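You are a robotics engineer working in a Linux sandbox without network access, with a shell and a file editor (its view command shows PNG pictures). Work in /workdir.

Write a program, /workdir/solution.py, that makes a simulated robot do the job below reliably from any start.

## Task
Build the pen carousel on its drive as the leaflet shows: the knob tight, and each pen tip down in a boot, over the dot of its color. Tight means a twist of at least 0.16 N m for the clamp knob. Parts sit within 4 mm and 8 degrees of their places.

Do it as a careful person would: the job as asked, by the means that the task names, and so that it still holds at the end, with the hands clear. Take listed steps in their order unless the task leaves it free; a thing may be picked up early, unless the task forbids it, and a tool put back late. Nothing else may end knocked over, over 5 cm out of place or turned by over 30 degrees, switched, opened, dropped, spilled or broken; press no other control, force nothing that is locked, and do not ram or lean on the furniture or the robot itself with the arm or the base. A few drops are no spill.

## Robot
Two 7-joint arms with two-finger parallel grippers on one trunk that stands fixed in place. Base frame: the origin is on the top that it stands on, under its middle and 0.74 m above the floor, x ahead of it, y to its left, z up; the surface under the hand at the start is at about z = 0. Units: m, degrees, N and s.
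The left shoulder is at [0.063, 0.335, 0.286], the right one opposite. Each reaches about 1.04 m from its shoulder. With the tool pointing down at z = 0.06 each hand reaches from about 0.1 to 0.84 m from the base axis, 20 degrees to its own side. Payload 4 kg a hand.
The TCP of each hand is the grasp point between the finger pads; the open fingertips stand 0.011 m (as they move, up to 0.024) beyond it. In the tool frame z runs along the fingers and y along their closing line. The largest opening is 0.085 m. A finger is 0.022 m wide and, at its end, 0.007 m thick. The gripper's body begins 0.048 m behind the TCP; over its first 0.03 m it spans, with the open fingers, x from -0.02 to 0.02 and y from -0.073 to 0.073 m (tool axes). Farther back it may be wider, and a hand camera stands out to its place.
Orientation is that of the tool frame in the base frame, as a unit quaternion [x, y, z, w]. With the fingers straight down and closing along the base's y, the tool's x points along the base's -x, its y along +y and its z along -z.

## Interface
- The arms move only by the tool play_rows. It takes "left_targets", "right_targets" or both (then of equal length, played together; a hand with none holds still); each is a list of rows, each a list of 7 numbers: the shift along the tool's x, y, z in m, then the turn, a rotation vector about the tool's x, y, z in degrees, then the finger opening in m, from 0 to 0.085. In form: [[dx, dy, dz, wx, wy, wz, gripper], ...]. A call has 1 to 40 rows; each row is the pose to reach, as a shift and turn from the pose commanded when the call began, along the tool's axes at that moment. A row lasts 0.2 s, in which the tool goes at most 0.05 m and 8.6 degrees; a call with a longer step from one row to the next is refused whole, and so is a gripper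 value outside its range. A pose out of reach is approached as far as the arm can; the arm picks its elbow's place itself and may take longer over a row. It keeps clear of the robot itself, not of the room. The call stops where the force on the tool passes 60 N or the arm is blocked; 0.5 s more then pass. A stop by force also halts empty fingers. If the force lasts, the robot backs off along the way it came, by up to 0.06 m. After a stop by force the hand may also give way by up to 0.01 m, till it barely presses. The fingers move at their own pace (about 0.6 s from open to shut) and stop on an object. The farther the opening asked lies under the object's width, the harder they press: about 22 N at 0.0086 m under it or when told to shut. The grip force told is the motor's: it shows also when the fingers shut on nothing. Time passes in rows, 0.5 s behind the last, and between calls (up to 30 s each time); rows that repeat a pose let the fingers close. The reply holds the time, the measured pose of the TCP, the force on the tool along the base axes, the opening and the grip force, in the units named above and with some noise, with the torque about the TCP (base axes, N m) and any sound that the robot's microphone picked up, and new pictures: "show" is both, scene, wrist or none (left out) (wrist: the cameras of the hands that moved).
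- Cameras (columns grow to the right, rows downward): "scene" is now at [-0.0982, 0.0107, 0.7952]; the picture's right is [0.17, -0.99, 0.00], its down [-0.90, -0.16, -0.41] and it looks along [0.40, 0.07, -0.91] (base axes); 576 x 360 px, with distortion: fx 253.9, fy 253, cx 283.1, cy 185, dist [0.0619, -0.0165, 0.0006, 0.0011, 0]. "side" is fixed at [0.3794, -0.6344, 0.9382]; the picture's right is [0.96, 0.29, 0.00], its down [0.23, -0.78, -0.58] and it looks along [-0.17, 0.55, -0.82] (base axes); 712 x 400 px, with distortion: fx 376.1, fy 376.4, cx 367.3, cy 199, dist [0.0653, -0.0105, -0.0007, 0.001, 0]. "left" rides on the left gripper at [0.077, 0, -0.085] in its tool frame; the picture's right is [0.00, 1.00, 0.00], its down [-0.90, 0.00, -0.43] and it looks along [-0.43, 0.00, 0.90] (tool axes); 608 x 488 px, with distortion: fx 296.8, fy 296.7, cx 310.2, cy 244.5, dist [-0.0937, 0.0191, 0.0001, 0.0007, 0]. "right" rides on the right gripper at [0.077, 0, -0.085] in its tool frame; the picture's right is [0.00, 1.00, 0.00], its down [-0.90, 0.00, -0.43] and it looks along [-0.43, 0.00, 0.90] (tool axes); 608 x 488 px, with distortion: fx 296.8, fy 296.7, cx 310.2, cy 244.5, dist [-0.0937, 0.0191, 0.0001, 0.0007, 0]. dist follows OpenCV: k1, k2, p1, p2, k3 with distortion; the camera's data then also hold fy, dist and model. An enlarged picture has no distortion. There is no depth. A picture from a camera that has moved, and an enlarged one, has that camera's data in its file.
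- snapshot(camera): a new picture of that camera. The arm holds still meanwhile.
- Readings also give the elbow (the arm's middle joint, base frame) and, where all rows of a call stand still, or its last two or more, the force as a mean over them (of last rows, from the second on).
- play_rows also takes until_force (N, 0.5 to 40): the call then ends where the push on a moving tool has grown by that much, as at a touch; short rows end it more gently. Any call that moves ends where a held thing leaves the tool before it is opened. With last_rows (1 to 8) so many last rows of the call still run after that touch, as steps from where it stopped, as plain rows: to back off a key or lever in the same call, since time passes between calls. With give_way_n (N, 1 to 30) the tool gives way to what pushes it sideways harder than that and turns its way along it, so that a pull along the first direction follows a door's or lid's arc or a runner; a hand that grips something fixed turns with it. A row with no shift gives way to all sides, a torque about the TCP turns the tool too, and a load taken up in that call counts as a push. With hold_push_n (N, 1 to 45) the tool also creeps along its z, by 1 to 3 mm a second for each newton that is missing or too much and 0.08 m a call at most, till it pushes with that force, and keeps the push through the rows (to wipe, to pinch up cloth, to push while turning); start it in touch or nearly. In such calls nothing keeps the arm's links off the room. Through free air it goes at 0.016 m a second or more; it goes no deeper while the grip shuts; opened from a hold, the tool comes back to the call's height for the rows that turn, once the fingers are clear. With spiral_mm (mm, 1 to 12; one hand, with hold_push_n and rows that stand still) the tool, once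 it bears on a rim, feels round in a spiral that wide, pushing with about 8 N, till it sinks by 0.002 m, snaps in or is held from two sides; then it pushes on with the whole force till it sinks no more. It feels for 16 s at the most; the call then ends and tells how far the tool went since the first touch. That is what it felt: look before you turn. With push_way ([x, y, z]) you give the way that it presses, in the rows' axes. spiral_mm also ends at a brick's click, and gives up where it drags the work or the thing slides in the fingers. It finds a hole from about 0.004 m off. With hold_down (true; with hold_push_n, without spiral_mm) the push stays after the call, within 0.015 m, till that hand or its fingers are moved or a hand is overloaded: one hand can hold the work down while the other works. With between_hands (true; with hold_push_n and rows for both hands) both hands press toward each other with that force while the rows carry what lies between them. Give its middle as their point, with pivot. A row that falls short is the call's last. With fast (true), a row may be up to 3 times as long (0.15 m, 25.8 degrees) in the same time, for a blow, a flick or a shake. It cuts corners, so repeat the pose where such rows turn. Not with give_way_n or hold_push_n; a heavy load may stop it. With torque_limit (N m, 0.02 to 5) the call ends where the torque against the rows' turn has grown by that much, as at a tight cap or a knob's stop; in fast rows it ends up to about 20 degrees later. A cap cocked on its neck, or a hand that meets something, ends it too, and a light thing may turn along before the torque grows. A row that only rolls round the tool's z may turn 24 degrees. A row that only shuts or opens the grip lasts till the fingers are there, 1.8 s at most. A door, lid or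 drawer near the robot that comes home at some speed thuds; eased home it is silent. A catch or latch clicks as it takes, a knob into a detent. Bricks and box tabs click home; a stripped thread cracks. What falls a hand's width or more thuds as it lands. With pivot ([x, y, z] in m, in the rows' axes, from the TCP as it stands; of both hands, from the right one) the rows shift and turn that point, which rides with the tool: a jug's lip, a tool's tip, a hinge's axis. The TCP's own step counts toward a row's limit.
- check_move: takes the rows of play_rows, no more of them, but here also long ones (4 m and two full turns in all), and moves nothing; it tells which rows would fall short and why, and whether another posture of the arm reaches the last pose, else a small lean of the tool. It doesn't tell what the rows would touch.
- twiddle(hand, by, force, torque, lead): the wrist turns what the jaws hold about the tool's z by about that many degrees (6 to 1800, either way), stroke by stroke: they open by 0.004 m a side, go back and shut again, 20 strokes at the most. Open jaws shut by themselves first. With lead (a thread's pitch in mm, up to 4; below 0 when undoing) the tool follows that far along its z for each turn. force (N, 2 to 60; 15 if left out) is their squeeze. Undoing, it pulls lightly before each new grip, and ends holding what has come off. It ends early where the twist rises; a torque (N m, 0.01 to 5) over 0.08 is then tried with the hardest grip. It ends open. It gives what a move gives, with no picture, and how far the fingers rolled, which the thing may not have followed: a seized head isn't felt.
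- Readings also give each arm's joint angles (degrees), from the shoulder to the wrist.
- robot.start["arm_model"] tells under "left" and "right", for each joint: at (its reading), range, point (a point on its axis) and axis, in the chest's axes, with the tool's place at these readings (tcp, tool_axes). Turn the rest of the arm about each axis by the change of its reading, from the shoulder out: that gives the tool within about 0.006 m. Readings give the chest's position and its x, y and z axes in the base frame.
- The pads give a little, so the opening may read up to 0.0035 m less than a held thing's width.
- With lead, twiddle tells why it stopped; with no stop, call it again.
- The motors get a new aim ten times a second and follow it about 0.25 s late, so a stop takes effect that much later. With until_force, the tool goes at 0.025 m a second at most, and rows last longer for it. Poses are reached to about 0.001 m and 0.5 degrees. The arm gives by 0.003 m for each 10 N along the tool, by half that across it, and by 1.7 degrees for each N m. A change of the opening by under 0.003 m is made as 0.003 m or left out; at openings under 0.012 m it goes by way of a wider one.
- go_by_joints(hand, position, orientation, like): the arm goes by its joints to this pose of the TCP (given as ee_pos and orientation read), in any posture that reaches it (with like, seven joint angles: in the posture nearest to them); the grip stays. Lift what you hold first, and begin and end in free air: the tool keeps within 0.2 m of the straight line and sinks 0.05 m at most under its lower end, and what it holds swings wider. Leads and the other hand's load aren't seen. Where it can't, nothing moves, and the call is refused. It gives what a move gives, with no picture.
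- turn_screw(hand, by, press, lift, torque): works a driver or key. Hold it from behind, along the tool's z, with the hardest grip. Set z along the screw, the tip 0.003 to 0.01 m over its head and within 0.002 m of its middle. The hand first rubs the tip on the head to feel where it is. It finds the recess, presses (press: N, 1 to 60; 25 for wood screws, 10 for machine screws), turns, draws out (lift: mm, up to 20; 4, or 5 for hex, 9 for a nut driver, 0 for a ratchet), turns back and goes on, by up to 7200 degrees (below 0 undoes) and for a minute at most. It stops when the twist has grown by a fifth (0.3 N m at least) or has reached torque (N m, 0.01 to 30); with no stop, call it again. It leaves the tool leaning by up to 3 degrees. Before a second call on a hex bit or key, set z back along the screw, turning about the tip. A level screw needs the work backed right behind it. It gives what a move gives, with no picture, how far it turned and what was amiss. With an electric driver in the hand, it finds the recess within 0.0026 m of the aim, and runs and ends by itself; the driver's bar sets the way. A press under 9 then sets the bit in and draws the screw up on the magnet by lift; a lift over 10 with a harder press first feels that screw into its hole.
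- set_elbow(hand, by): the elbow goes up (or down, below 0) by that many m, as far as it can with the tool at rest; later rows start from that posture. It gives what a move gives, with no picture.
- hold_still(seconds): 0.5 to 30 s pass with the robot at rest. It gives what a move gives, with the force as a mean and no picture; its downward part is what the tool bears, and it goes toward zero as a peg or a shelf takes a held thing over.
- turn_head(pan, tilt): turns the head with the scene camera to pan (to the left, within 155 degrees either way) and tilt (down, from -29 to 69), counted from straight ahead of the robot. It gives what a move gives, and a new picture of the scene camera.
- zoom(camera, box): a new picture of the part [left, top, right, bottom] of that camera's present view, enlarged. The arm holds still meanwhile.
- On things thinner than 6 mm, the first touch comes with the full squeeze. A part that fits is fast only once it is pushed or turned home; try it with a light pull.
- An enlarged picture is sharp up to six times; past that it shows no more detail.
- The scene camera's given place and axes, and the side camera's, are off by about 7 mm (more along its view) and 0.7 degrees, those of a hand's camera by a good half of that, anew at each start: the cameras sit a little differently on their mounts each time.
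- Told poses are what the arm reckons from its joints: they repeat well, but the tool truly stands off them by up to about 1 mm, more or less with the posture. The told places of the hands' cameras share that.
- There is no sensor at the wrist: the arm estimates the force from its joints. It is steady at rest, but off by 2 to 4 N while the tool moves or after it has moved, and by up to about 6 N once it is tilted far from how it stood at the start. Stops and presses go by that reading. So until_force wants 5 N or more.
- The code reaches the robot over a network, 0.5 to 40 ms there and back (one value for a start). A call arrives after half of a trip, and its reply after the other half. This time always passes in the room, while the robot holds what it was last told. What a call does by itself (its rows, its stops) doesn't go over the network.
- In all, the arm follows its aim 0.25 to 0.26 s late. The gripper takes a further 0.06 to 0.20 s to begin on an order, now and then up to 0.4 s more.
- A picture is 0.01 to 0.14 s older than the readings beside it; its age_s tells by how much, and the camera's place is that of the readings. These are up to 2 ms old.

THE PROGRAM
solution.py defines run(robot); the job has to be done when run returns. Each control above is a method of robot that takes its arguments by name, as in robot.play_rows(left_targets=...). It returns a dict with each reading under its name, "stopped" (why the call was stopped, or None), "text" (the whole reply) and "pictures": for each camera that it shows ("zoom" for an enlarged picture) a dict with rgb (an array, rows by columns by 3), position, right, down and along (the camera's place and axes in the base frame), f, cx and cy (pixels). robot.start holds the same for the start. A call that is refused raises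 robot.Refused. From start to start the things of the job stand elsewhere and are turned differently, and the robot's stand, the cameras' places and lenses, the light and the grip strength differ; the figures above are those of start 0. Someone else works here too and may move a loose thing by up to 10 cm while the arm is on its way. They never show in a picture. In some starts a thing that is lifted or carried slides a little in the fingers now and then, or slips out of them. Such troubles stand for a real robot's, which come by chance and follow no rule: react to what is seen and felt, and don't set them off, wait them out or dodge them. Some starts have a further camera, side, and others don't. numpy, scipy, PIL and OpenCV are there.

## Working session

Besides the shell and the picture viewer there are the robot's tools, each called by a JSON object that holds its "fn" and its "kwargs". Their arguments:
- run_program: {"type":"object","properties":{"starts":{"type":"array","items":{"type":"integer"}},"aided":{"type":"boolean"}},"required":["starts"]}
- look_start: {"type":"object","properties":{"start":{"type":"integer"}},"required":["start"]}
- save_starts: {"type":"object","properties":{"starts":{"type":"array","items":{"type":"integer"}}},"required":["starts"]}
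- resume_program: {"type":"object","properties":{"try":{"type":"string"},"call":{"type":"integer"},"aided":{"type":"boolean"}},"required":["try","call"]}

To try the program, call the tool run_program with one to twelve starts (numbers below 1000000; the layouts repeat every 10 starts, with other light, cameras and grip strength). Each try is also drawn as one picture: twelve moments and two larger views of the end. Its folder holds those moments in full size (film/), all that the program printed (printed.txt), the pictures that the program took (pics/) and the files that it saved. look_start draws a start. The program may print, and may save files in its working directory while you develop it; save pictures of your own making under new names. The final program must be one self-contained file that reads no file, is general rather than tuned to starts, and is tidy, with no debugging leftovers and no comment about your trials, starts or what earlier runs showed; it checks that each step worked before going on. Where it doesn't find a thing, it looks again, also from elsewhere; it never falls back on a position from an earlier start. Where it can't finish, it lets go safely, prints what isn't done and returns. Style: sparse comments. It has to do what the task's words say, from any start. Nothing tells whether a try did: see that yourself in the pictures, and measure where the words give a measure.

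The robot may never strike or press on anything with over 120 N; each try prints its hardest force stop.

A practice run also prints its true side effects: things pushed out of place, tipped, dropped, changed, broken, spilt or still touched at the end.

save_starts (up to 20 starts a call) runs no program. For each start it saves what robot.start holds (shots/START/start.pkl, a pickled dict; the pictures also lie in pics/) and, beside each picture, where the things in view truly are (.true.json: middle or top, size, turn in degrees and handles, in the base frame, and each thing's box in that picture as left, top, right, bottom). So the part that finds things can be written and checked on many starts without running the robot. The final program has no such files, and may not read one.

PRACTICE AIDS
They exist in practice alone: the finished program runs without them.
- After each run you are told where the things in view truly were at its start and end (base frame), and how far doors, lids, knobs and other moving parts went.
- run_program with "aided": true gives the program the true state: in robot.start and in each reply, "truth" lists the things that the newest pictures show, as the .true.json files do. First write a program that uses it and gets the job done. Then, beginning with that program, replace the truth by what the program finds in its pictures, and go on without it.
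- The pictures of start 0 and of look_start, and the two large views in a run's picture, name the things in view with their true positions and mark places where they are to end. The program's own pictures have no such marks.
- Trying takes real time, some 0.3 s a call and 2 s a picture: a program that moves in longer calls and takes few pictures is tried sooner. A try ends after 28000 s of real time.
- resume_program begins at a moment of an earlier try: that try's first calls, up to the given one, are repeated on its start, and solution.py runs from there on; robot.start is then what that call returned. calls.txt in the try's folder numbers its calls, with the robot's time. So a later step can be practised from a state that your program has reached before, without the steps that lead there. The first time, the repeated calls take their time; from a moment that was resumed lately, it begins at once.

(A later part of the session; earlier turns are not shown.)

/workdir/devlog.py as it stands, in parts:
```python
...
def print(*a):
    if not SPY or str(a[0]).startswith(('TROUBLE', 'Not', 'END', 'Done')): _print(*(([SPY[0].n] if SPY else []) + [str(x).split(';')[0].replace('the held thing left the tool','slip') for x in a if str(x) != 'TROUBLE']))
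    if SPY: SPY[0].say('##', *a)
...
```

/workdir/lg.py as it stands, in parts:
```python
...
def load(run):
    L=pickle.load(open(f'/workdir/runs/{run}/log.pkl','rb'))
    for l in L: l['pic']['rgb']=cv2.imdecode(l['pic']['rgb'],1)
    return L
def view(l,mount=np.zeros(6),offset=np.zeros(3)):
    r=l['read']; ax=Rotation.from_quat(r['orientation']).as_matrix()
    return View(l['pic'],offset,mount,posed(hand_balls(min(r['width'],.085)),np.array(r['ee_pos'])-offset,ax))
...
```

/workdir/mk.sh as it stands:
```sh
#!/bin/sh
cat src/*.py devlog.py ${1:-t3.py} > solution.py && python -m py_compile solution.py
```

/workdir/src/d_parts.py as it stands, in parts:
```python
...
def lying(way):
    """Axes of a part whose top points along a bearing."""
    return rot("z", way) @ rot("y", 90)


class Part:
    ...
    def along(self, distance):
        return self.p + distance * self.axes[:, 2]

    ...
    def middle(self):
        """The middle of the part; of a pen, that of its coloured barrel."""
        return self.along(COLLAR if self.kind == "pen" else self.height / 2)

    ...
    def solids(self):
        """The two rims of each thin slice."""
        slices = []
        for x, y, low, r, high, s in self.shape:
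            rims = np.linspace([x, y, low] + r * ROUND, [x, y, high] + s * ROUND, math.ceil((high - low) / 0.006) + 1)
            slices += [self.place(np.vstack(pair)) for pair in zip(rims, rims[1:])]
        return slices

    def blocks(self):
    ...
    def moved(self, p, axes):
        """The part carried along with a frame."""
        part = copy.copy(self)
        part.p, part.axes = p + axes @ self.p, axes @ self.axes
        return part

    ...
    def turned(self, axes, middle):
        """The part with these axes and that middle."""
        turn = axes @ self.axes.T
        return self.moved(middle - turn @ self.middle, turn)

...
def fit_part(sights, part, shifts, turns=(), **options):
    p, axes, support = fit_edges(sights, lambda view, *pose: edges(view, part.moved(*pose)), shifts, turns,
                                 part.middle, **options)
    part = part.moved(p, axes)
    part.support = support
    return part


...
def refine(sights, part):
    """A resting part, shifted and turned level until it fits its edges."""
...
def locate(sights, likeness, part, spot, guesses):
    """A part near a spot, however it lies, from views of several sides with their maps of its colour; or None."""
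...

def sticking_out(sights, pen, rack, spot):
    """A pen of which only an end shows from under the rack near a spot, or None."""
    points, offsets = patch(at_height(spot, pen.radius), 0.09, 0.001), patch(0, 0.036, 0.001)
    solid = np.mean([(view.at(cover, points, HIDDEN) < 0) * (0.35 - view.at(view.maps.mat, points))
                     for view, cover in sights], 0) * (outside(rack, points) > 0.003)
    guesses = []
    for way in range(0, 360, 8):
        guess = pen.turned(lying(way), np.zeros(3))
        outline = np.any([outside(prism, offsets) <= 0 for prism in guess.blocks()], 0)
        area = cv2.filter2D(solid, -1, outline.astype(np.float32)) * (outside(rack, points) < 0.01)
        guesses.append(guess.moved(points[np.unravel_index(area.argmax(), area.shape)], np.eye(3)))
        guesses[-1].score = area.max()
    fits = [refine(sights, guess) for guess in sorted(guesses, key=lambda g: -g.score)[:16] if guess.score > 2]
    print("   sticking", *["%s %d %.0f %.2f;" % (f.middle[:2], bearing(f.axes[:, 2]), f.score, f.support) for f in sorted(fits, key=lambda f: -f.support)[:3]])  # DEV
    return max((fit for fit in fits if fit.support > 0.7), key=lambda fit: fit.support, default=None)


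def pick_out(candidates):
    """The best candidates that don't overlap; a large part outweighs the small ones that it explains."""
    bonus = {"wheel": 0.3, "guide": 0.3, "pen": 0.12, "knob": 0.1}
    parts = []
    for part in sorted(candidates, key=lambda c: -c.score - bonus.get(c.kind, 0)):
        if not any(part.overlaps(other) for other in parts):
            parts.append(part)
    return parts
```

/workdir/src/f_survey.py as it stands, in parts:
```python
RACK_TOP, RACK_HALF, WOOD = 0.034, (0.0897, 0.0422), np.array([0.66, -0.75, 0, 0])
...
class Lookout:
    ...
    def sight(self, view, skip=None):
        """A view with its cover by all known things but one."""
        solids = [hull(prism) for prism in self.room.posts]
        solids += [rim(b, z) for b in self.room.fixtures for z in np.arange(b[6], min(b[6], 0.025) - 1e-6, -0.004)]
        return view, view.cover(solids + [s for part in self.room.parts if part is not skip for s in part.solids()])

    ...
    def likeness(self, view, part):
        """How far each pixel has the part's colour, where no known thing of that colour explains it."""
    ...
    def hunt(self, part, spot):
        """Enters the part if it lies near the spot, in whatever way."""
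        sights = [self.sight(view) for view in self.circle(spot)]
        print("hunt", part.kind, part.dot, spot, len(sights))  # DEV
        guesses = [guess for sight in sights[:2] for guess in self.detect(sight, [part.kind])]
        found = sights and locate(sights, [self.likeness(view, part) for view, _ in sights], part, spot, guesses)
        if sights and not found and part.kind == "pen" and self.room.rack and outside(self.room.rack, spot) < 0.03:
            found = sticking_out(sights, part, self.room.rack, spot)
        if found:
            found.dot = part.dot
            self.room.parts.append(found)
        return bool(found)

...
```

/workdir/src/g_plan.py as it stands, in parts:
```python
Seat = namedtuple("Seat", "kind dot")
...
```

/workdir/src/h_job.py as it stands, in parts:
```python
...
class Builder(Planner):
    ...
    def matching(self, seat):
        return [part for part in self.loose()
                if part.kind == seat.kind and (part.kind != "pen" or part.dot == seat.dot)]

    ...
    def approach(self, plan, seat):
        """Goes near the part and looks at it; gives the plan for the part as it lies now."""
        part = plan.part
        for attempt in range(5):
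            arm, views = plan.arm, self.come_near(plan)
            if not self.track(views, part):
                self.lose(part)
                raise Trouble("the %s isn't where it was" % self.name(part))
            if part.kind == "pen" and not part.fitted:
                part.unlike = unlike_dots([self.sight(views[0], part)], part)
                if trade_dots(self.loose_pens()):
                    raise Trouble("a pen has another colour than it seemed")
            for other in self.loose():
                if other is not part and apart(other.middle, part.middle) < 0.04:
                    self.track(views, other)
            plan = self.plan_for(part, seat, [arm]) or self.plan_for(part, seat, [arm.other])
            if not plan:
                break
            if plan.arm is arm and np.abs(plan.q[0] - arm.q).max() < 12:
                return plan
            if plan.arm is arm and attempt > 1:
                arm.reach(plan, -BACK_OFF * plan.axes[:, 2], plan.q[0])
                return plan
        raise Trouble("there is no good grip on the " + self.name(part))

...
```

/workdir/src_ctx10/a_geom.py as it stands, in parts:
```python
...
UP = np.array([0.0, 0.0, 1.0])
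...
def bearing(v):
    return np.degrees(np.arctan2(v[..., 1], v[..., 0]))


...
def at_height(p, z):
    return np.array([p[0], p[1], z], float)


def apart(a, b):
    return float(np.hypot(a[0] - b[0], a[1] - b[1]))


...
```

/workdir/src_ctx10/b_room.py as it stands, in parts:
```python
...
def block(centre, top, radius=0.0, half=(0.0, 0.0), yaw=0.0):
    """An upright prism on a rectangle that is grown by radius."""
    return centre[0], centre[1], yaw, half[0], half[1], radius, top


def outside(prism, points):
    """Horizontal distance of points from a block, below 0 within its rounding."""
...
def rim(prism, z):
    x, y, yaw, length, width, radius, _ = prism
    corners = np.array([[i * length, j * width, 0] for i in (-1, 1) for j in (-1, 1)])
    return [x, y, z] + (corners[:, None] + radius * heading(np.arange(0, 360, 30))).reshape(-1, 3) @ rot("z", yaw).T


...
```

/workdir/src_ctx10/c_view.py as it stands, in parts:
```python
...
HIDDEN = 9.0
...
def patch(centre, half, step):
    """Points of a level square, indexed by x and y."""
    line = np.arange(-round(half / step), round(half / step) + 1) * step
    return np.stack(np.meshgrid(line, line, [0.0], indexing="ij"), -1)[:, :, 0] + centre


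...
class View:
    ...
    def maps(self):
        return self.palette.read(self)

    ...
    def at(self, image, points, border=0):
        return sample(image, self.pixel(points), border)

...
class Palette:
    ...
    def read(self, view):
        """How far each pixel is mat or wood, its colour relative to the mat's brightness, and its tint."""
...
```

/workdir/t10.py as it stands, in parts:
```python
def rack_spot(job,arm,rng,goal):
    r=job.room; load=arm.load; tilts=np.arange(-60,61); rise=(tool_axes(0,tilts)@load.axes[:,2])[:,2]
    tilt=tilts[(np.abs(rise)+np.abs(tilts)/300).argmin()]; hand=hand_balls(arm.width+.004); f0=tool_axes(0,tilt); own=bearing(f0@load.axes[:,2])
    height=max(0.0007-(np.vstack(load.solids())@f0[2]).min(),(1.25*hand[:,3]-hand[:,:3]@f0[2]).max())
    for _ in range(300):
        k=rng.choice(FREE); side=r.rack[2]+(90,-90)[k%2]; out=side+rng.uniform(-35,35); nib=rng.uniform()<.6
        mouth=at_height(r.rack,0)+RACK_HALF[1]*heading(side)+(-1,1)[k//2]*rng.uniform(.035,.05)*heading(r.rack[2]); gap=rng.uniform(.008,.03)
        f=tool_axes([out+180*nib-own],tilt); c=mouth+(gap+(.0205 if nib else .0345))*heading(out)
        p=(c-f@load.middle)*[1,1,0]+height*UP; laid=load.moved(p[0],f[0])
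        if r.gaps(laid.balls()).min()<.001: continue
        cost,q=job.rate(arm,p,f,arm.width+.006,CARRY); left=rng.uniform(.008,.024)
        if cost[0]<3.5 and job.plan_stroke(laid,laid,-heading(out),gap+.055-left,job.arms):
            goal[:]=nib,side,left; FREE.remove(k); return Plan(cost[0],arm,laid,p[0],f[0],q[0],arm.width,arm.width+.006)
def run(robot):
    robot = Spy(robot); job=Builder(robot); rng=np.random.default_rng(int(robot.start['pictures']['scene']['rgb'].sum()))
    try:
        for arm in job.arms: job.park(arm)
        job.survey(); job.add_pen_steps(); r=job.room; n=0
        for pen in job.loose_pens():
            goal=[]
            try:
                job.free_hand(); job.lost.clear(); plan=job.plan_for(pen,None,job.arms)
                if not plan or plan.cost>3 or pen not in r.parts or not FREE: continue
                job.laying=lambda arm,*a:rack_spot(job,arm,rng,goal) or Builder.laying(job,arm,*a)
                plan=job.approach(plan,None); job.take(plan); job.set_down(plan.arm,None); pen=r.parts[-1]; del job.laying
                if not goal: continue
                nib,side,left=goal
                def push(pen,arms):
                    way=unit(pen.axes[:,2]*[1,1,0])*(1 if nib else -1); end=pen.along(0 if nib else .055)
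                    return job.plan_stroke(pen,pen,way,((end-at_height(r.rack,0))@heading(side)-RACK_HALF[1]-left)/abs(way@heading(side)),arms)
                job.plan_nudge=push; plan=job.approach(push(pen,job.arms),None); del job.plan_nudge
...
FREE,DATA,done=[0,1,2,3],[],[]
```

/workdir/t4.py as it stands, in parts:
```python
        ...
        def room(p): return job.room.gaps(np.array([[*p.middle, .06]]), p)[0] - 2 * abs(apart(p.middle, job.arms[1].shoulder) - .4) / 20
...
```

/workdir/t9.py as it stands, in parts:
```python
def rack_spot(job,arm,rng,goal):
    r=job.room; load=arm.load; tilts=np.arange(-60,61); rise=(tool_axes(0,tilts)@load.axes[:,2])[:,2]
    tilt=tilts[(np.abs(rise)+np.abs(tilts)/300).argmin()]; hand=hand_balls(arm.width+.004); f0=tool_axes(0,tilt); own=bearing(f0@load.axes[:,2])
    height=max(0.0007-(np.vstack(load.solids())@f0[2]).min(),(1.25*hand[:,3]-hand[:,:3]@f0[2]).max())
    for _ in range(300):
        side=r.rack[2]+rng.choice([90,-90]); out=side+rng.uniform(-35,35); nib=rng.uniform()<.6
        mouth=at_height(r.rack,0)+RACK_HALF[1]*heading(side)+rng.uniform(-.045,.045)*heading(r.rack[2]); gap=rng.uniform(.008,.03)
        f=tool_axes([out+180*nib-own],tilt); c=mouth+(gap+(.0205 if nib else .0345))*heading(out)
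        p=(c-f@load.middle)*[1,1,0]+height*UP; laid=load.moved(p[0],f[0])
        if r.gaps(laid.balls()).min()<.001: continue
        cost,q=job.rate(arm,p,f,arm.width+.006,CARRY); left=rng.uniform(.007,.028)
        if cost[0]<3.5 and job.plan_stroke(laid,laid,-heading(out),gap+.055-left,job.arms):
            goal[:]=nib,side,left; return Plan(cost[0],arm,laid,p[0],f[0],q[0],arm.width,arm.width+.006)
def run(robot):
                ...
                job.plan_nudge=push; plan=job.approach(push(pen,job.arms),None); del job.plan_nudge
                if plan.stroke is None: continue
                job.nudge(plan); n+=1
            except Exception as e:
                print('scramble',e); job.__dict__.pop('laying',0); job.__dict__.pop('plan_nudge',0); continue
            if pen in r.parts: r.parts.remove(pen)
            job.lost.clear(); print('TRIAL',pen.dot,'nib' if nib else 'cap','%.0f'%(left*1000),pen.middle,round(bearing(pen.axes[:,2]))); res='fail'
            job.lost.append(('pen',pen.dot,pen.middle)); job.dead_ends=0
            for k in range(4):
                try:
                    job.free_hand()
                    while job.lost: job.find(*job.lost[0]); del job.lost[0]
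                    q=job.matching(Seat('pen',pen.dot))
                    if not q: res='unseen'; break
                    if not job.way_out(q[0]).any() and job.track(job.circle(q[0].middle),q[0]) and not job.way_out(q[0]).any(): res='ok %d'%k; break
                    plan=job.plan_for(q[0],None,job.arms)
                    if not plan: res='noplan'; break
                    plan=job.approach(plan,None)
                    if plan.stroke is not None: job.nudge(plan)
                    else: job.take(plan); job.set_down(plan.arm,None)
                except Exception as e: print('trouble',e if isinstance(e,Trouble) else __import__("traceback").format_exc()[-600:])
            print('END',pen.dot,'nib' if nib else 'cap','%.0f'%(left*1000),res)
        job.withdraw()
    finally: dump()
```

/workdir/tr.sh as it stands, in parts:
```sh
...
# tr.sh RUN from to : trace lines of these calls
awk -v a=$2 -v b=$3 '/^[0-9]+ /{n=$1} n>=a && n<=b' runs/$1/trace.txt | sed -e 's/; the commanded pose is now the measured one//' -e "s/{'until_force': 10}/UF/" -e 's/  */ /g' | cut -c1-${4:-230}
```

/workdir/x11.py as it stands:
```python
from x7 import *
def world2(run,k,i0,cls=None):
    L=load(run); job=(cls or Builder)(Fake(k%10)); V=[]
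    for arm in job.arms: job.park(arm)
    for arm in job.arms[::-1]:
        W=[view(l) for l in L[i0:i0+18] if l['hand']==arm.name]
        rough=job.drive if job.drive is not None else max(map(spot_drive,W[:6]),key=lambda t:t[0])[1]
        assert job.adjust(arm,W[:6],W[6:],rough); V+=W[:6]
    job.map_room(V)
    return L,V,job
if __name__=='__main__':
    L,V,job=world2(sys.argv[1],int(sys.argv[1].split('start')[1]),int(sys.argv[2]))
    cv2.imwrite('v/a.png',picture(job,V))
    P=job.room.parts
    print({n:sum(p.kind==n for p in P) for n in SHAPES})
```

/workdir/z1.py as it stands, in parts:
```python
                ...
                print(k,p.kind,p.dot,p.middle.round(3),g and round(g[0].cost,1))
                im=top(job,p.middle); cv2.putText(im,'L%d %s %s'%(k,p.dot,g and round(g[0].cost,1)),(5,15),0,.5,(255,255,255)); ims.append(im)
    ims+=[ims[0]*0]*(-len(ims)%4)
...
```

```bash
cd /workdir && cat > q35.py <<'E'
from x11 import *
import io,contextlib,multiprocessing as mp
def cases(k):
    run=f'034_start{k}'
    with contextlib.redirect_stdout(io.StringIO()): L,V,job=world2(run,k,0)
    D,done,rest,truth=pickle.load(open(f'runs/{run}/rack.pkl','rb'))
    job.room.parts=[Part(kind,p,a,d) for kind,d,p,a in rest]; out=[]
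    def vw(i):
        arm=job.arms[L[i]['hand']=='right']; v=view(L[i],arm.mount,arm.offset); v.palette=arm.palette; return v
    pens=[Part('pen',p,a,d) for d,p,a in done]
    for spot,idx in D:
        near=[p for p in pens if apart(p.along(.0275),spot)<.04]; near=min(near,key=lambda p:apart(p.along(.0275),spot)) if near else None
        out.append((spot,[vw(i) for i in idx],near,[p for p in pens if p is not near]))
    return job,out
def tile(views,spot,fits,txt):
    P=patch(spot,.05,.0005)[::-1,::-1]; v=max(views,key=lambda v:apart(v.place,spot)*0+outside(RACK,v.place)); im=np.ascontiguousarray(v.at(bgr(v,.6),P))
    for f in fits:
        for s in f.solids(): cv2.polylines(im,[cv2.convexHull((100-(s[:,[1,0]]-spot[[1,0]])/.0005).astype(np.int32))],True,(0,255,255))
    cv2.putText(im,txt,(2,12),0,.42,(255,255,255)); return im
def one(k):
    global RACK
    job,out=cases(k); ims=[]; RACK=job.room.rack; base=list(job.room.parts)
    for spot,views,pen,others in out:
        job.room.parts=base+others; job.circle=lambda s:views; n=len(job.room.parts); buf=io.StringIO()
        if not views: continue
        with contextlib.redirect_stdout(buf): ok=job.hunt(Part('pen',spot,np.eye(3),pen.dot if pen else others[0].dot),spot)
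        f=job.room.parts[n:]; t=' '.join(re.findall(r'support ([\d.]+)',buf.getvalue())+re.findall(r'colour ([\d.]+)',buf.getvalue())+['|']+re.findall(r'(\d+ [\d.]+);',buf.getvalue())[:1]).replace('0.','.')
        ims.append(tile(views,spot,f,'%d %s %s'%(k%100,pen.dot if pen else '-',t)))
    return ims
if __name__=='__main__':
    with mp.Pool(6) as p: ims=sum(p.map(one,[129,121,124,123,126,122]),[])
    ims+=[ims[0]*0]*(-len(ims)%6); cv2.imwrite('v/a.png',np.vstack([np.hstack(ims[i:i+6]) for i in range(0,len(ims),6)]))
E
nproc; time OMP_NUM_THREADS=1 python3 q35.py
```

```text
2
real	1m30.337s
user	2m49.651s
sys	0m7.094s
```

View /workdir/v/a.png

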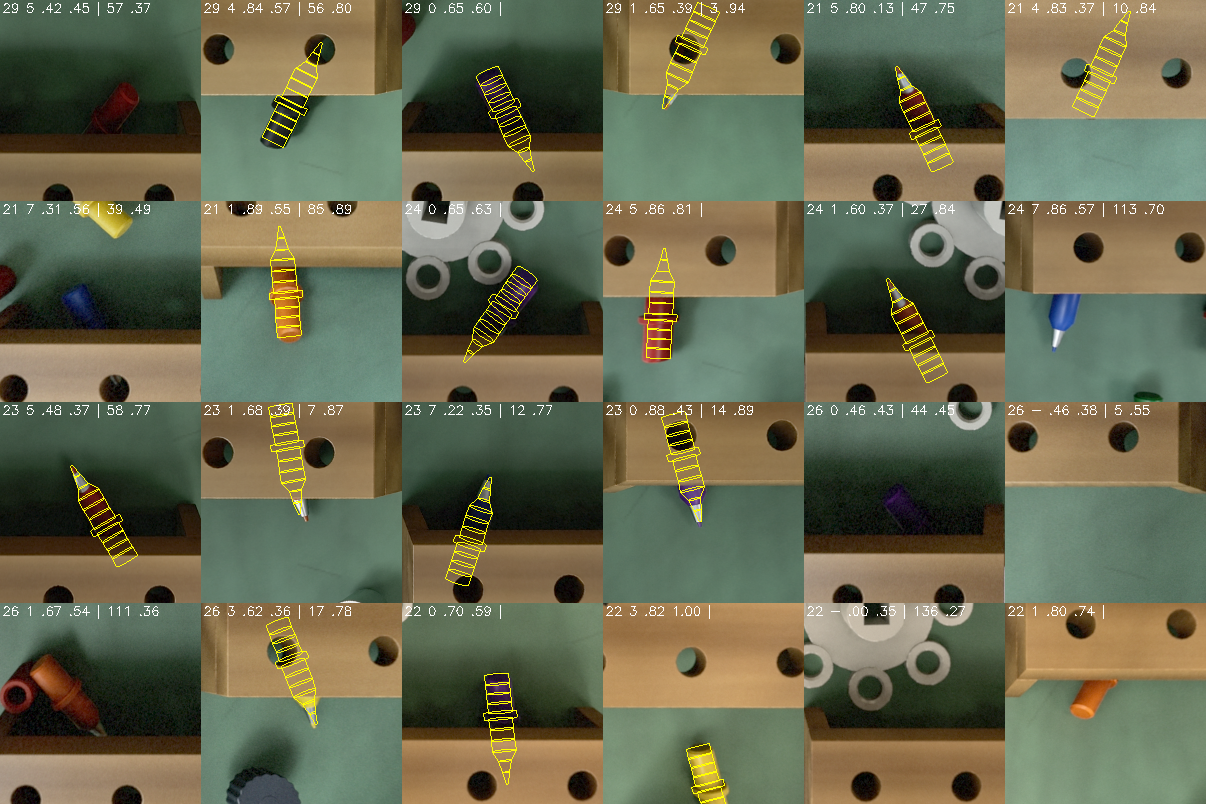

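```bash
cd /workdir && cat > q36.py <<'E'
from q35 import *
import q35
def finder(sights,pen,rack,spot,like):
    points, offsets = patch(at_height(spot, pen.radius), 0.06, 0.001), patch(0, 0.036, 0.001)
    dark=[rim(block(rack,0,0,(rack[3],rack[4]-DEEP),rack[2]),z) for z in np.arange(0.002,RACK_TOP,0.004)]
    solid = np.mean([(view.at(cover, points, HIDDEN) < 0) * (0.35 - view.at(view.maps.mat, points)+LIKE*(view.at(l,points)>.5))
                     for (view, cover),l in zip(sights,like)], 0) * (outside(rack, points) > 0.002)
    sights=[(v,np.maximum(c,v.cover(dark))) for v,c in sights]
    guesses = []
    for way in range(0, 360, 8):
        guess = pen.turned(lying(way), np.zeros(3))
        outline = np.any([outside(prism, offsets) <= 0 for prism in guess.blocks()], 0)
        area = cv2.filter2D(solid, -1, outline.astype(np.float32)) * (outside(rack, points) < 0.01)
        guesses.append(guess.moved(points[np.unravel_index(area.argmax(), area.shape)], np.eye(3)))
        guesses[-1].score = area.max()
    fits = [fit_part(sights, guess,np.eye(3)[:2],[UP],reaches=REACH) for guess in sorted(guesses, key=lambda g: -g.score)[:16] if guess.score > 2]
    return max(fits, key=lambda fit: fit.support,default=None)
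DEEP,LIKE=float(sys.argv[1]),float(sys.argv[2]); REACH=eval(sys.argv[3])
def one(k):
    job,out=cases(k); ims=[]; q35.RACK=rack=job.room.rack; base=list(job.room.parts)
    for spot,views,pen,others in out:
        job.room.parts=base+others
        if not views: continue
        S=[job.sight(v) for v in views]; part=Part('pen',spot,np.eye(3),pen.dot if pen else others[0].dot)
        f=finder(S,part,rack,spot,[job.likeness(v,part) for v in views])
        ims.append(tile(views,spot,[f] if f else [],'%d %s %s'%(k%100,pen.dot if pen else '-','%.0f %.2f'%(f.score,f.support) if f else '')))
    return ims
if __name__=='__main__':
    with mp.Pool(2) as p: ims=sum(p.map(one,[129,121,124,123,126,122]),[])
    ims+=[ims[0]*0]*(-len(ims)%6); cv2.imwrite('v/a.png',np.vstack([np.hstack(ims[i:i+6]) for i in range(0,len(ims),6)]))
E
time OMP_NUM_THREADS=1 python3 q36.py 0.002 0.5 "(.003,.0015,.0008)"
```

```text
real	1m6.328s
user	2m8.139s
sys	0m2.293s
```

View /workdir/v/a.png

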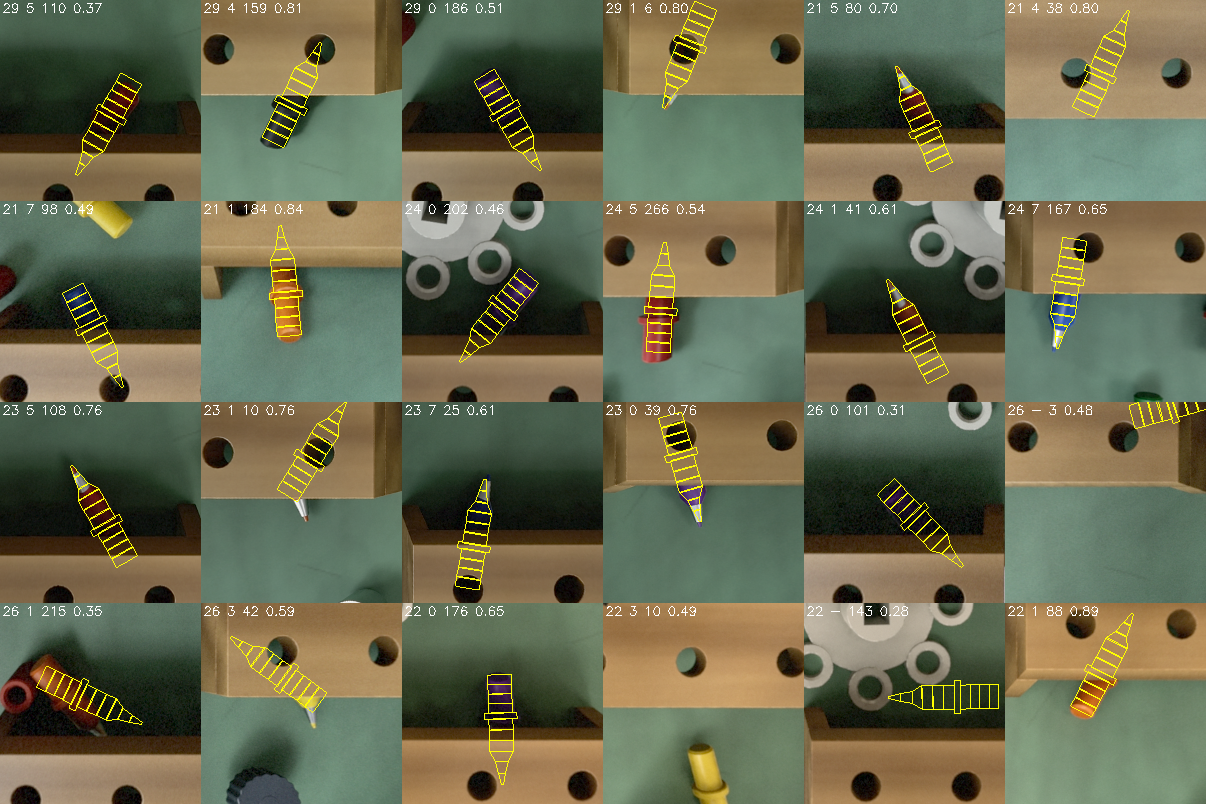

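```bash
cd /workdir && python3 - <<'E'
def sub(f,a,b):
    s=open(f).read(); assert s.count(a)==1,(f,a,s.count(a)); open(f,'w').write(s.replace(a,b))
s=open('src/d_parts.py').read(); a=s.index('def sticking_out'); b=s.index('def pick_out')
s=s[:a]+'''def sticking_out(sights, likeness, pen, rack, spot):
    """A pen of which only an end shows from under the rack near a spot, or None."""
    points, offsets = patch(at_height(spot, pen.radius), 0.06, 0.001), patch(0, 0.036, 0.001)
    signs = [(view.at(cover, points, HIDDEN) < 0) * view.at((like > 0.5) - 0.4 * view.maps.mat + 0.14, points)
             for (view, cover), like in zip(sights, likeness)]
    evidence, guesses = np.mean(signs, 0) * (outside(rack, points) > 0.002), []
    for way in range(0, 360, 8):
        guess = pen.turned(lying(way), np.zeros(3))
        outline = np.any([outside(prism, offsets) <= 0 for prism in guess.blocks()], 0)
        area = cv2.filter2D(evidence, -1, outline.astype(np.float32)) * (outside(rack, points) < 0.01)
        guesses.append(guess.moved(points[np.unravel_index(area.argmax(), area.shape)], np.eye(3)))
        guesses[-1].score = area.max() / 250
    fits = [refine(sights, guess) for guess in sorted(guesses, key=lambda guess: -guess.score)[:16]]
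    best = max(fits, key=lambda fit: fit.support + fit.score)
    print("   sticking", "%s %d %.0f %.2f;" % (best.middle[:2], bearing(best.axes[:, 2]), best.score * 250, best.support))  # DEV
    return best if best.support + best.score > 0.7 and best.score > 0.01 else None


'''+s[b:]
open('src/d_parts.py','w').write(s)
sub('src/f_survey.py','''        found = sights and locate(sights, [self.likeness(view, part) for view, _ in sights], part, spot, guesses)
        if sights and not found and part.kind == "pen" and self.room.rack and outside(self.room.rack, spot) < 0.03:
            found = sticking_out(sights, part, self.room.rack, spot)
''','''        likeness, rack = [self.likeness(view, part) for view, _ in sights], self.room.rack
        found = sights and locate(sights, likeness, part, spot, guesses)
        if sights and not found and part.kind == "pen" and rack and outside(rack, spot) < 0.03:
            found = sticking_out(sights, likeness, part, rack, spot)
''')
E
sed -i 's/mp.Pool(6)/mp.Pool(2)/' q35.py; time OMP_NUM_THREADS=1 python3 q35.py
```

```text
real	1m19.765s
user	2m34.532s
sys	0m2.171s
```

View /workdir/v/a.png

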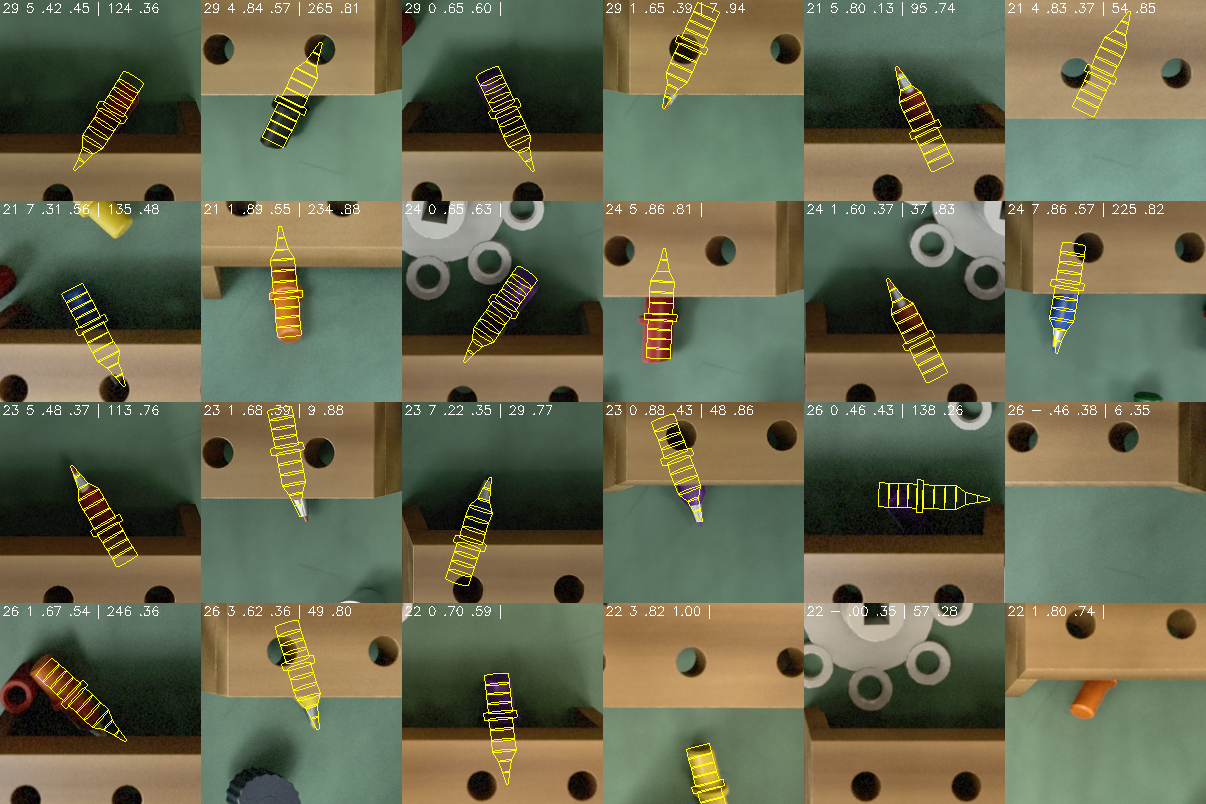

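```bash
cd /workdir && python3 - <<'E'
s=open('t9.py').read()
s=s.replace("side=r.rack[2]+rng.choice([90,-90]); out","k=rng.choice(FREE); side=r.rack[2]+(90,-90)[k%2]; out").replace("rng.uniform(-.045,.045)*heading","(-1,1)[k//2]*rng.uniform(.035,.05)*heading").replace("goal[:]=nib,side,left;","goal[:]=nib,side,left; FREE.remove(k);")
s=s.replace("or n>=5","or not FREE").replace("rng.uniform(.007,.028)","rng.uniform(.008,.024)").replace("range(4):\n                try","range(5):\n                try")
s=s.replace("            print('END',pen.dot,","            if not job.matching(Seat('pen',pen.dot)): r.parts.append(pen)\n            print('END',pen.dot,")
s+="FREE=[0,1,2,3]\n"
open('t9.py','w').write(s)
E
./mk.sh t9.py
```

```text
(no output)
```

{"fn": "run_program", "kwargs": {"starts": [129,121,124,123], "aided": true}}

```text
start 129: the program ran to its end; ended at 528 s after 259 calls; force stops 0; side effects: none; picture: runs/035_start129/film.png
truly, at the start (base frame, m): carousel wheel middle [0.466, 0.274, 0.012], turned -86.0 degrees; rubber boot middle [0.253, 0.186, 0.01], turned -47.0 degrees; rubber boot middle [0.433, 0.078, 0.01], turned -55.0 degrees; rubber boot middle [0.353, 0.104, 0.01], turned 38.0 degrees; rubber boot middle [0.295, 0.3, 0.01], turned 9.0 degrees; rubber boot middle [0.287, -0.126, 0.01], turned 14.0 degrees; rubber boot middle [0.358, -0.177, 0.01], turned -98.0 degrees; rubber boot middle [0.213, 0.114, 0.01], turned -35.0 degrees; rubber boot middle [0.201, 0.016, 0.01], turned 41.0 degrees; spacer sleeve middle [0.42, 0.157, 0.009], turned -129.0 degrees; pen guide middle [0.452, -0.418, 0.01], turned -63.0 degrees; black plotter pen middle [0.212, -0.374, 0.008], turned -74.0 degrees; red plotter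 pen middle [0.374, -0.124, 0.008], turned 52.0 degrees; green plotter pen middle [0.409, -0.073, 0.008], turned 154.0 degrees; blue plotter pen middle [0.481, -0.131, 0.008], turned -21.0 degrees; purple plotter pen middle [0.136, -0.219, 0.008], turned -90.0 degrees
truly, at the end (base frame, m): carousel wheel middle [0.466, 0.274, 0.012], turned -86.0 degrees; rubber boot middle [0.253, 0.186, 0.01], turned -47.0 degrees; rubber boot middle [0.433, 0.078, 0.01], turned -55.0 degrees; rubber boot middle [0.353, 0.104, 0.01], turned 38.0 degrees; rubber boot middle [0.295, 0.3, 0.01], turned 9.0 degrees; rubber boot middle [0.287, -0.126, 0.01], turned 14.0 degrees; rubber boot middle [0.358, -0.177, 0.01], turned -98.0 degrees; rubber boot middle [0.213, 0.114, 0.01], turned -35.0 degrees; rubber boot middle [0.201, 0.016, 0.01], turned 41.0 degrees; spacer sleeve middle [0.42, 0.157, 0.009], turned -129.0 degrees; pen guide middle [0.452, -0.418, 0.01], turned -63.0 degrees; black plotter pen middle [0.212, -0.374, 0.008], turned -74.0 degrees; red plotter pen middle [0.246, -0.308, 0.008], turned 72.0 degrees; green plotter pen middle [0.409, -0.073, 0.008], turned 154.0 degrees; blue plotter pen middle [0.303, -0.212, 0.008], turned -114.0 degrees; purple plotter pen middle [0.292, -0.48, 0.008], turned 86.0 degrees
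91 END 0 cap 16 ok 1
146 END 7 nib 10 noplan
199 END 1 cap 19 ok 1
257 END 5 nib 15 noplan

start 121: the program ran to its end; ended at 614 s after 282 calls; force stops 0; side effects: none; picture: runs/035_start121/film.png
truly, at the start (base frame, m): carousel wheel middle [0.416, 0.243, 0.012], turned -17.0 degrees; rubber boot middle [0.169, 0.156, 0.01], turned -105.0 degrees; rubber boot middle [0.112, 0.211, 0.01], turned -127.0 degrees; rubber boot middle [0.383, 0.049, 0.01], turned 162.0 degrees; rubber boot middle [0.209, 0.309, 0.01], turned 144.0 degrees; rubber boot middle [0.281, -0.126, 0.01], turned 162.0 degrees; rubber boot middle [0.358, 0.393, 0.01], turned 50.0 degrees; rubber boot middle [0.244, 0.217, 0.01], turned 157.0 degrees; rubber boot middle [0.111, 0.066, 0.01], turned -14.0 degrees; spacer sleeve middle [0.411, 0.005, 0.009], turned -43.0 degrees; pen guide middle [0.238, -0.403, 0.01], turned 131.0 degrees; black plotter pen middle [0.155, -0.094, 0.008], turned 88.0 degrees; red plotter pen middle [0.319, -0.243, 0.008], turned -88.0 degrees; green plotter pen middle [0.012, -0.219, 0.008], turned 154.0 degrees; blue plotter pen middle [0.401, -0.041, 0.008], turned -98.0 degrees; purple plotter pen middle [0.289, -0.188, 0.008], turned -59.0 degrees
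truly, at the end (base frame, m): carousel wheel middle [0.416, 0.243, 0.012], turned -17.0 degrees; rubber boot middle [0.169, 0.156, 0.01], turned -105.0 degrees; rubber boot middle [0.112, 0.211, 0.01], turned -127.0 degrees; rubber boot middle [0.383, 0.049, 0.01], turned 162.0 degrees; rubber boot middle [0.209, 0.309, 0.01], turned 144.0 degrees; rubber boot middle [0.281, -0.126, 0.01], turned 162.0 degrees; rubber boot middle [0.358, 0.393, 0.01], turned 50.0 degrees; rubber boot middle [0.244, 0.217, 0.01], turned 157.0 degrees; rubber boot middle [0.111, 0.066, 0.01], turned -14.0 degrees; spacer sleeve middle [0.411, 0.005, 0.009], turned -43.0 degrees; pen guide middle [0.238, -0.403, 0.01], turned 131.0 degrees; black plotter pen middle [0.419, 0.473, 0.008], turned -150.0 degrees; red plotter pen middle [0.456, -0.395, 0.008], turned -152.0 degrees; green plotter pen middle [0.154, -0.255, 0.007], turned 72.0 degrees; blue plotter pen middle [0.325, -0.326, 0.008], turned 78.0 degrees; purple plotter pen middle [0.391, -0.473, 0.008], turned -29.0 degrees
93 END 5 nib 14 ok 1
148 END 1 nib 18 ok 1
186 END 7 cap 23 ok 0
281 END 6 nib 18 ok 0

start 124: the program ran to its end; ended at 662 s after 304 calls; force stops 0; side effects: none; picture: runs/035_start124/film.png
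truly, at the start (base frame, m): carousel wheel middle [0.352, 0.257, 0.012], turned 7.0 degrees; rubber boot middle [0.402, 0.028, 0.01], turned -6.0 degrees; rubber boot middle [0.142, 0.118, 0.01], turned -35.0 degrees; rubber boot middle [0.408, 0.118, 0.01], turned 2.0 degrees; rubber boot middle [0.183, -0.086, 0.01], turned -161.0 degrees; rubber boot middle [0.374, -0.215, 0.01], turned -140.0 degrees; rubber boot middle [0.338, 0.091, 0.01], turned 144.0 degrees; rubber boot middle [0.265, 0.092, 0.01], turned -130.0 degrees; rubber boot middle [0.339, 0.139, 0.01], turned 11.0 degrees; spacer sleeve middle [0.496, -0.04, 0.009], turned 176.0 degrees; pen guide middle [0.374, -0.329, 0.01], turned 172.0 degrees; black plotter pen middle [0.487, -0.227, 0.008], turned -127.0 degrees; red plotter pen middle [0.209, -0.213, 0.008], turned 120.0 degrees; green plotter pen middle [0.154, -0.302, 0.008], turned 94.0 degrees; blue plotter pen middle [0.133, -0.015, 0.008], turned 148.0 degrees; purple plotter pen middle [0.33, -0.42, 0.008], turned 87.0 degrees
truly, at the end (base frame, m): carousel wheel middle [0.352, 0.257, 0.012], turned 7.0 degrees; rubber boot middle [0.402, 0.028, 0.01], turned -6.0 degrees; rubber boot middle [0.142, 0.118, 0.01], turned -35.0 degrees; rubber boot middle [0.408, 0.118, 0.01], turned 2.0 degrees; rubber boot middle [0.183, -0.086, 0.01], turned -161.0 degrees; rubber boot middle [0.374, -0.215, 0.01], turned -140.0 degrees; rubber boot middle [0.338, 0.091, 0.01], turned 144.0 degrees; rubber boot middle [0.265, 0.092, 0.01], turned -130.0 degrees; rubber boot middle [0.339, 0.139, 0.01], turned 11.0 degrees; spacer sleeve middle [0.496, -0.04, 0.009], turned 176.0 degrees; pen guide middle [0.378, -0.333, 0.01], turned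 166.0 degrees; black plotter pen middle [0.486, -0.212, 0.008], turned -120.0 degrees; red plotter pen middle [0.149, -0.188, 0.008], turned -177.0 degrees; green plotter pen middle [0.21, 0.219, 0.008], turned 1.0 degrees; blue plotter pen middle [0.144, 0.006, 0.007], turned 43.0 degrees; purple plotter pen middle [0.352, -0.482, 0.008], turned 89.0 degrees
134 END 1 nib 15 ok 1
197 END 7 cap 18 ok 1
250 END 5 cap 18 ok 1

start 123: the program ran to its end; ended at 718 s after 363 calls; force stops 0; side effects: none; picture: runs/035_start123/film.png
truly, at the start (base frame, m): carousel wheel middle [0.405, 0.199, 0.012], turned 120.0 degrees; rubber boot middle [0.205, -0.071, 0.01], turned -69.0 degrees; rubber boot middle [0.301, 0.347, 0.01], turned 62.0 degrees; rubber boot middle [0.361, 0.085, 0.01], turned -155.0 degrees; rubber boot middle [0.199, 0.152, 0.01], turned 98.0 degrees; rubber boot middle [0.177, 0.023, 0.01], turned 50.0 degrees; rubber boot middle [0.522, -0.124, 0.01], turned 162.0 degrees; rubber boot middle [0.406, 0.086, 0.01], turned 79.0 degrees; rubber boot middle [0.175, -0.034, 0.01], turned 33.0 degrees; spacer sleeve middle [0.17, -0.339, 0.009], turned -120.0 degrees; pen guide middle [0.464, -0.334, 0.01], turned 136.0 degrees; black plotter pen middle [0.475, -0.042, 0.008], turned 96.0 degrees; red plotter pen middle [0.358, -0.173, 0.008], turned -1.0 degrees; green plotter pen middle [0.322, -0.387, 0.008], turned 129.0 degrees; blue plotter pen middle [0.134, -0.126, 0.008], turned 174.0 degrees; purple plotter pen middle [0.21, -0.416, 0.008], turned 90.0 degrees
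truly, at the end (base frame, m): carousel wheel middle [0.405, 0.199, 0.012], turned 120.0 degrees; rubber boot middle [0.205, -0.071, 0.01], turned -69.0 degrees; rubber boot middle [0.301, 0.347, 0.01], turned 62.0 degrees; rubber boot middle [0.361, 0.085, 0.01], turned -155.0 degrees; rubber boot middle [0.199, 0.152, 0.01], turned 98.0 degrees; rubber boot middle [0.177, 0.023, 0.01], turned 50.0 degrees; rubber boot middle [0.522, -0.124, 0.01], turned 162.0 degrees; rubber boot middle [0.406, 0.086, 0.01], turned 79.0 degrees; rubber boot middle [0.175, -0.034, 0.01], turned 33.0 degrees; spacer sleeve middle [0.17, -0.339, 0.009], turned -120.0 degrees; pen guide middle [0.464, -0.334, 0.01], turned 136.0 degrees; black plotter pen middle [0.475, -0.042, 0.008], turned 96.0 degrees; red plotter pen middle [0.424, -0.475, 0.008], turned -58.0 degrees; green plotter pen middle [0.322, -0.387, 0.008], turned 129.0 degrees; blue plotter pen middle [0.396, -0.207, 0.008], turned -59.0 degrees; purple plotter pen middle [0.23, -0.512, 0.008], turned -83.0 degrees
166 END 1 nib 14 unseen
220 END 5 nib 13 ok 1
271 END 7 nib 21 ok 1
362 END 2 nib 22 ok 1
```

```bash
cd /workdir && for s in 129 121 124 123; do echo "== $s"; awk '/^[0-9]+ /{n=$1; if($2=="zoom")z=$NF} /^## TRIAL/{on=1} on && /^##/ && !/colour \[|hunt|locate/ {print n"#"z $0} /^## END/{on=0}' runs/035_start$s/trace.txt | sed -e 's/  */ /g' -e 's/## / /' -e 's/ open .*//' -e 's/\[[^]]*\]//g' | cut -c1-70 | tr '\n' ';' | sed 's/END [^;]*;/&\n/g'; done
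```

```text
== 129
63#20 TRIAL 0 cap 16  12;72#24 sticking  20 140 0.42;;74#25 track pen  0.91 0.91 ;74#25 take pen 0 right cost 2.7  0.012 0.019 0;79#25 lay  cost 0.4;91#28 track pen  0.60 0.64 ;91#28 END 0 cap 16 ok 1;
112#31 TRIAL 7 nib 10  156;146#47 sticking  156 5 0.78;;146#47 END 7 nib 10 noplan;
168#50 TRIAL 1 cap 19  -154;178#54 sticking  25 156 0.64;;180#55 track pen  0.74 0.92 flipped ;180#55 take pen 1 left cost 3.9  0.012 0.019 0;185#55 lay  cost 0.6;199#58 track pen  0.79 0.79 ;199#58 END 1 cap 19 ok 1;
221#61 TRIAL 5 nib 15  -15;257#77 sticking  -21 7 0.92;;257#77 END 5 nib 15 noplan;
== 121
64#21 TRIAL 5 nib 14  -146;73#25 sticking  -146 217 0.47;;75#26 track pen  0.72 0.75 ;75#26 track pen  0.78 0.78 ;75#26 take pen 5 right cost 9.7  0.0055 0.0095 0;80#26 lay  cost 0.6;93#29 track pen  0.67 0.67 ;93#29 END 5 nib 14 ok 1;
115#32 TRIAL 1 nib 18  12;126#36 sticking  12 16 0.82;;128#37 track pen  0.89 0.89 ;128#37 take pen 1 left cost 6.7  0.0055 0.0125 0;133#37 lay  cost 1.0;148#40 track pen  0.63 0.66 ;148#40 END 1 nib 18 ok 1;
171#43 TRIAL 7 cap 23  -11;186#50 track pen  0.78 0.78 ;186#50 END 7 cap 23 ok 0;
266#59 TRIAL 6 nib 18  -28;281#66 track pen  0.83 0.83 ;281#66 END 6 nib 18 ok 0;
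== 124
61#20 TRIAL 1 nib 15  -154;107#39 sticking  89 9 0.44;;114#42 sticking  -153 17 0.81;;117#43 track pen  0.85 0.85 ;117#43 take pen 1 right cost 8.2  0.0055 0.0125 0;122#43 lay  cost 0.6;134#46 track pen  0.77 0.77 ;134#46 END 1 nib 15 ok 1;
168#50 TRIAL 7 cap 18  -24;180#55 track pen  0.95 0.95 ;180#55 take pen 7 left cost 3.7  0.012 0.019 0;185#55 lay  cost 0.9;197#58 track pen  0.85 0.85 ;197#58 END 7 cap 18 ok 1;
220#61 TRIAL 5 cap 18  162;229#65 sticking  162 58 0.93;;233#66 track pen  0.99 0.99 ;233#66 take pen 5 left cost 4.4  0.012 0.019 0;238#66 lay  cost 1.0;250#69 track pen  0.77 0.77 ;250#69 END 5 cap 18 ok 1;
== 123
72#22 TRIAL 1 nib 14  9;109#38 sticking  -1 7 0.90;;112#39 track pen  0.00 0.0 ;112#39 trouble the orange pen isn't where it was;148#55 sticking  120 7 0.42;;154#58 sticking  -90 4 0.62;;160#61 sticking  178 8 0.51;;166#64 sticking  93 5 0.52;;166#64 END 1 nib 14 unseen;
191#69 TRIAL 5 nib 13  179;200#73 sticking  -174 41 0.82;;202#74 track pen  0.85 0.85 ;202#74 take pen 5 right cost 5.2  0.0055 0.0175 0;207#74 lay  cost 0.6;220#77 track pen  0.50 0.73 ;220#77 END 5 nib 13 ok 1;
243#80 TRIAL 7 nib 21  -151;252#84 sticking  -151 141 0.64;;254#85 track pen  0.65 0.65 ;254#85 take pen 7 right cost 5.9  0.0055 0.0125 0;259#85 lay  cost 0.4;271#88 track pen  0.74 0.74 ;271#88 END 7 nib 21 ok 1;
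306#92 TRIAL 2 nib 22  -3;340#108 sticking  -5 26 0.86;;343#109 track pen  0.86 0.86 ;343#109 take pen 2 left cost 6.2  0.0055 0.0175 0;348#109 lay  cost 0.7;362#112 track pen  0.48 0.78 ;362#112 END 2 nib 22 ok 1;
```

```bash
cd /workdir && ./mk.sh && cp -r src src_036
```

```text
(no output)
```

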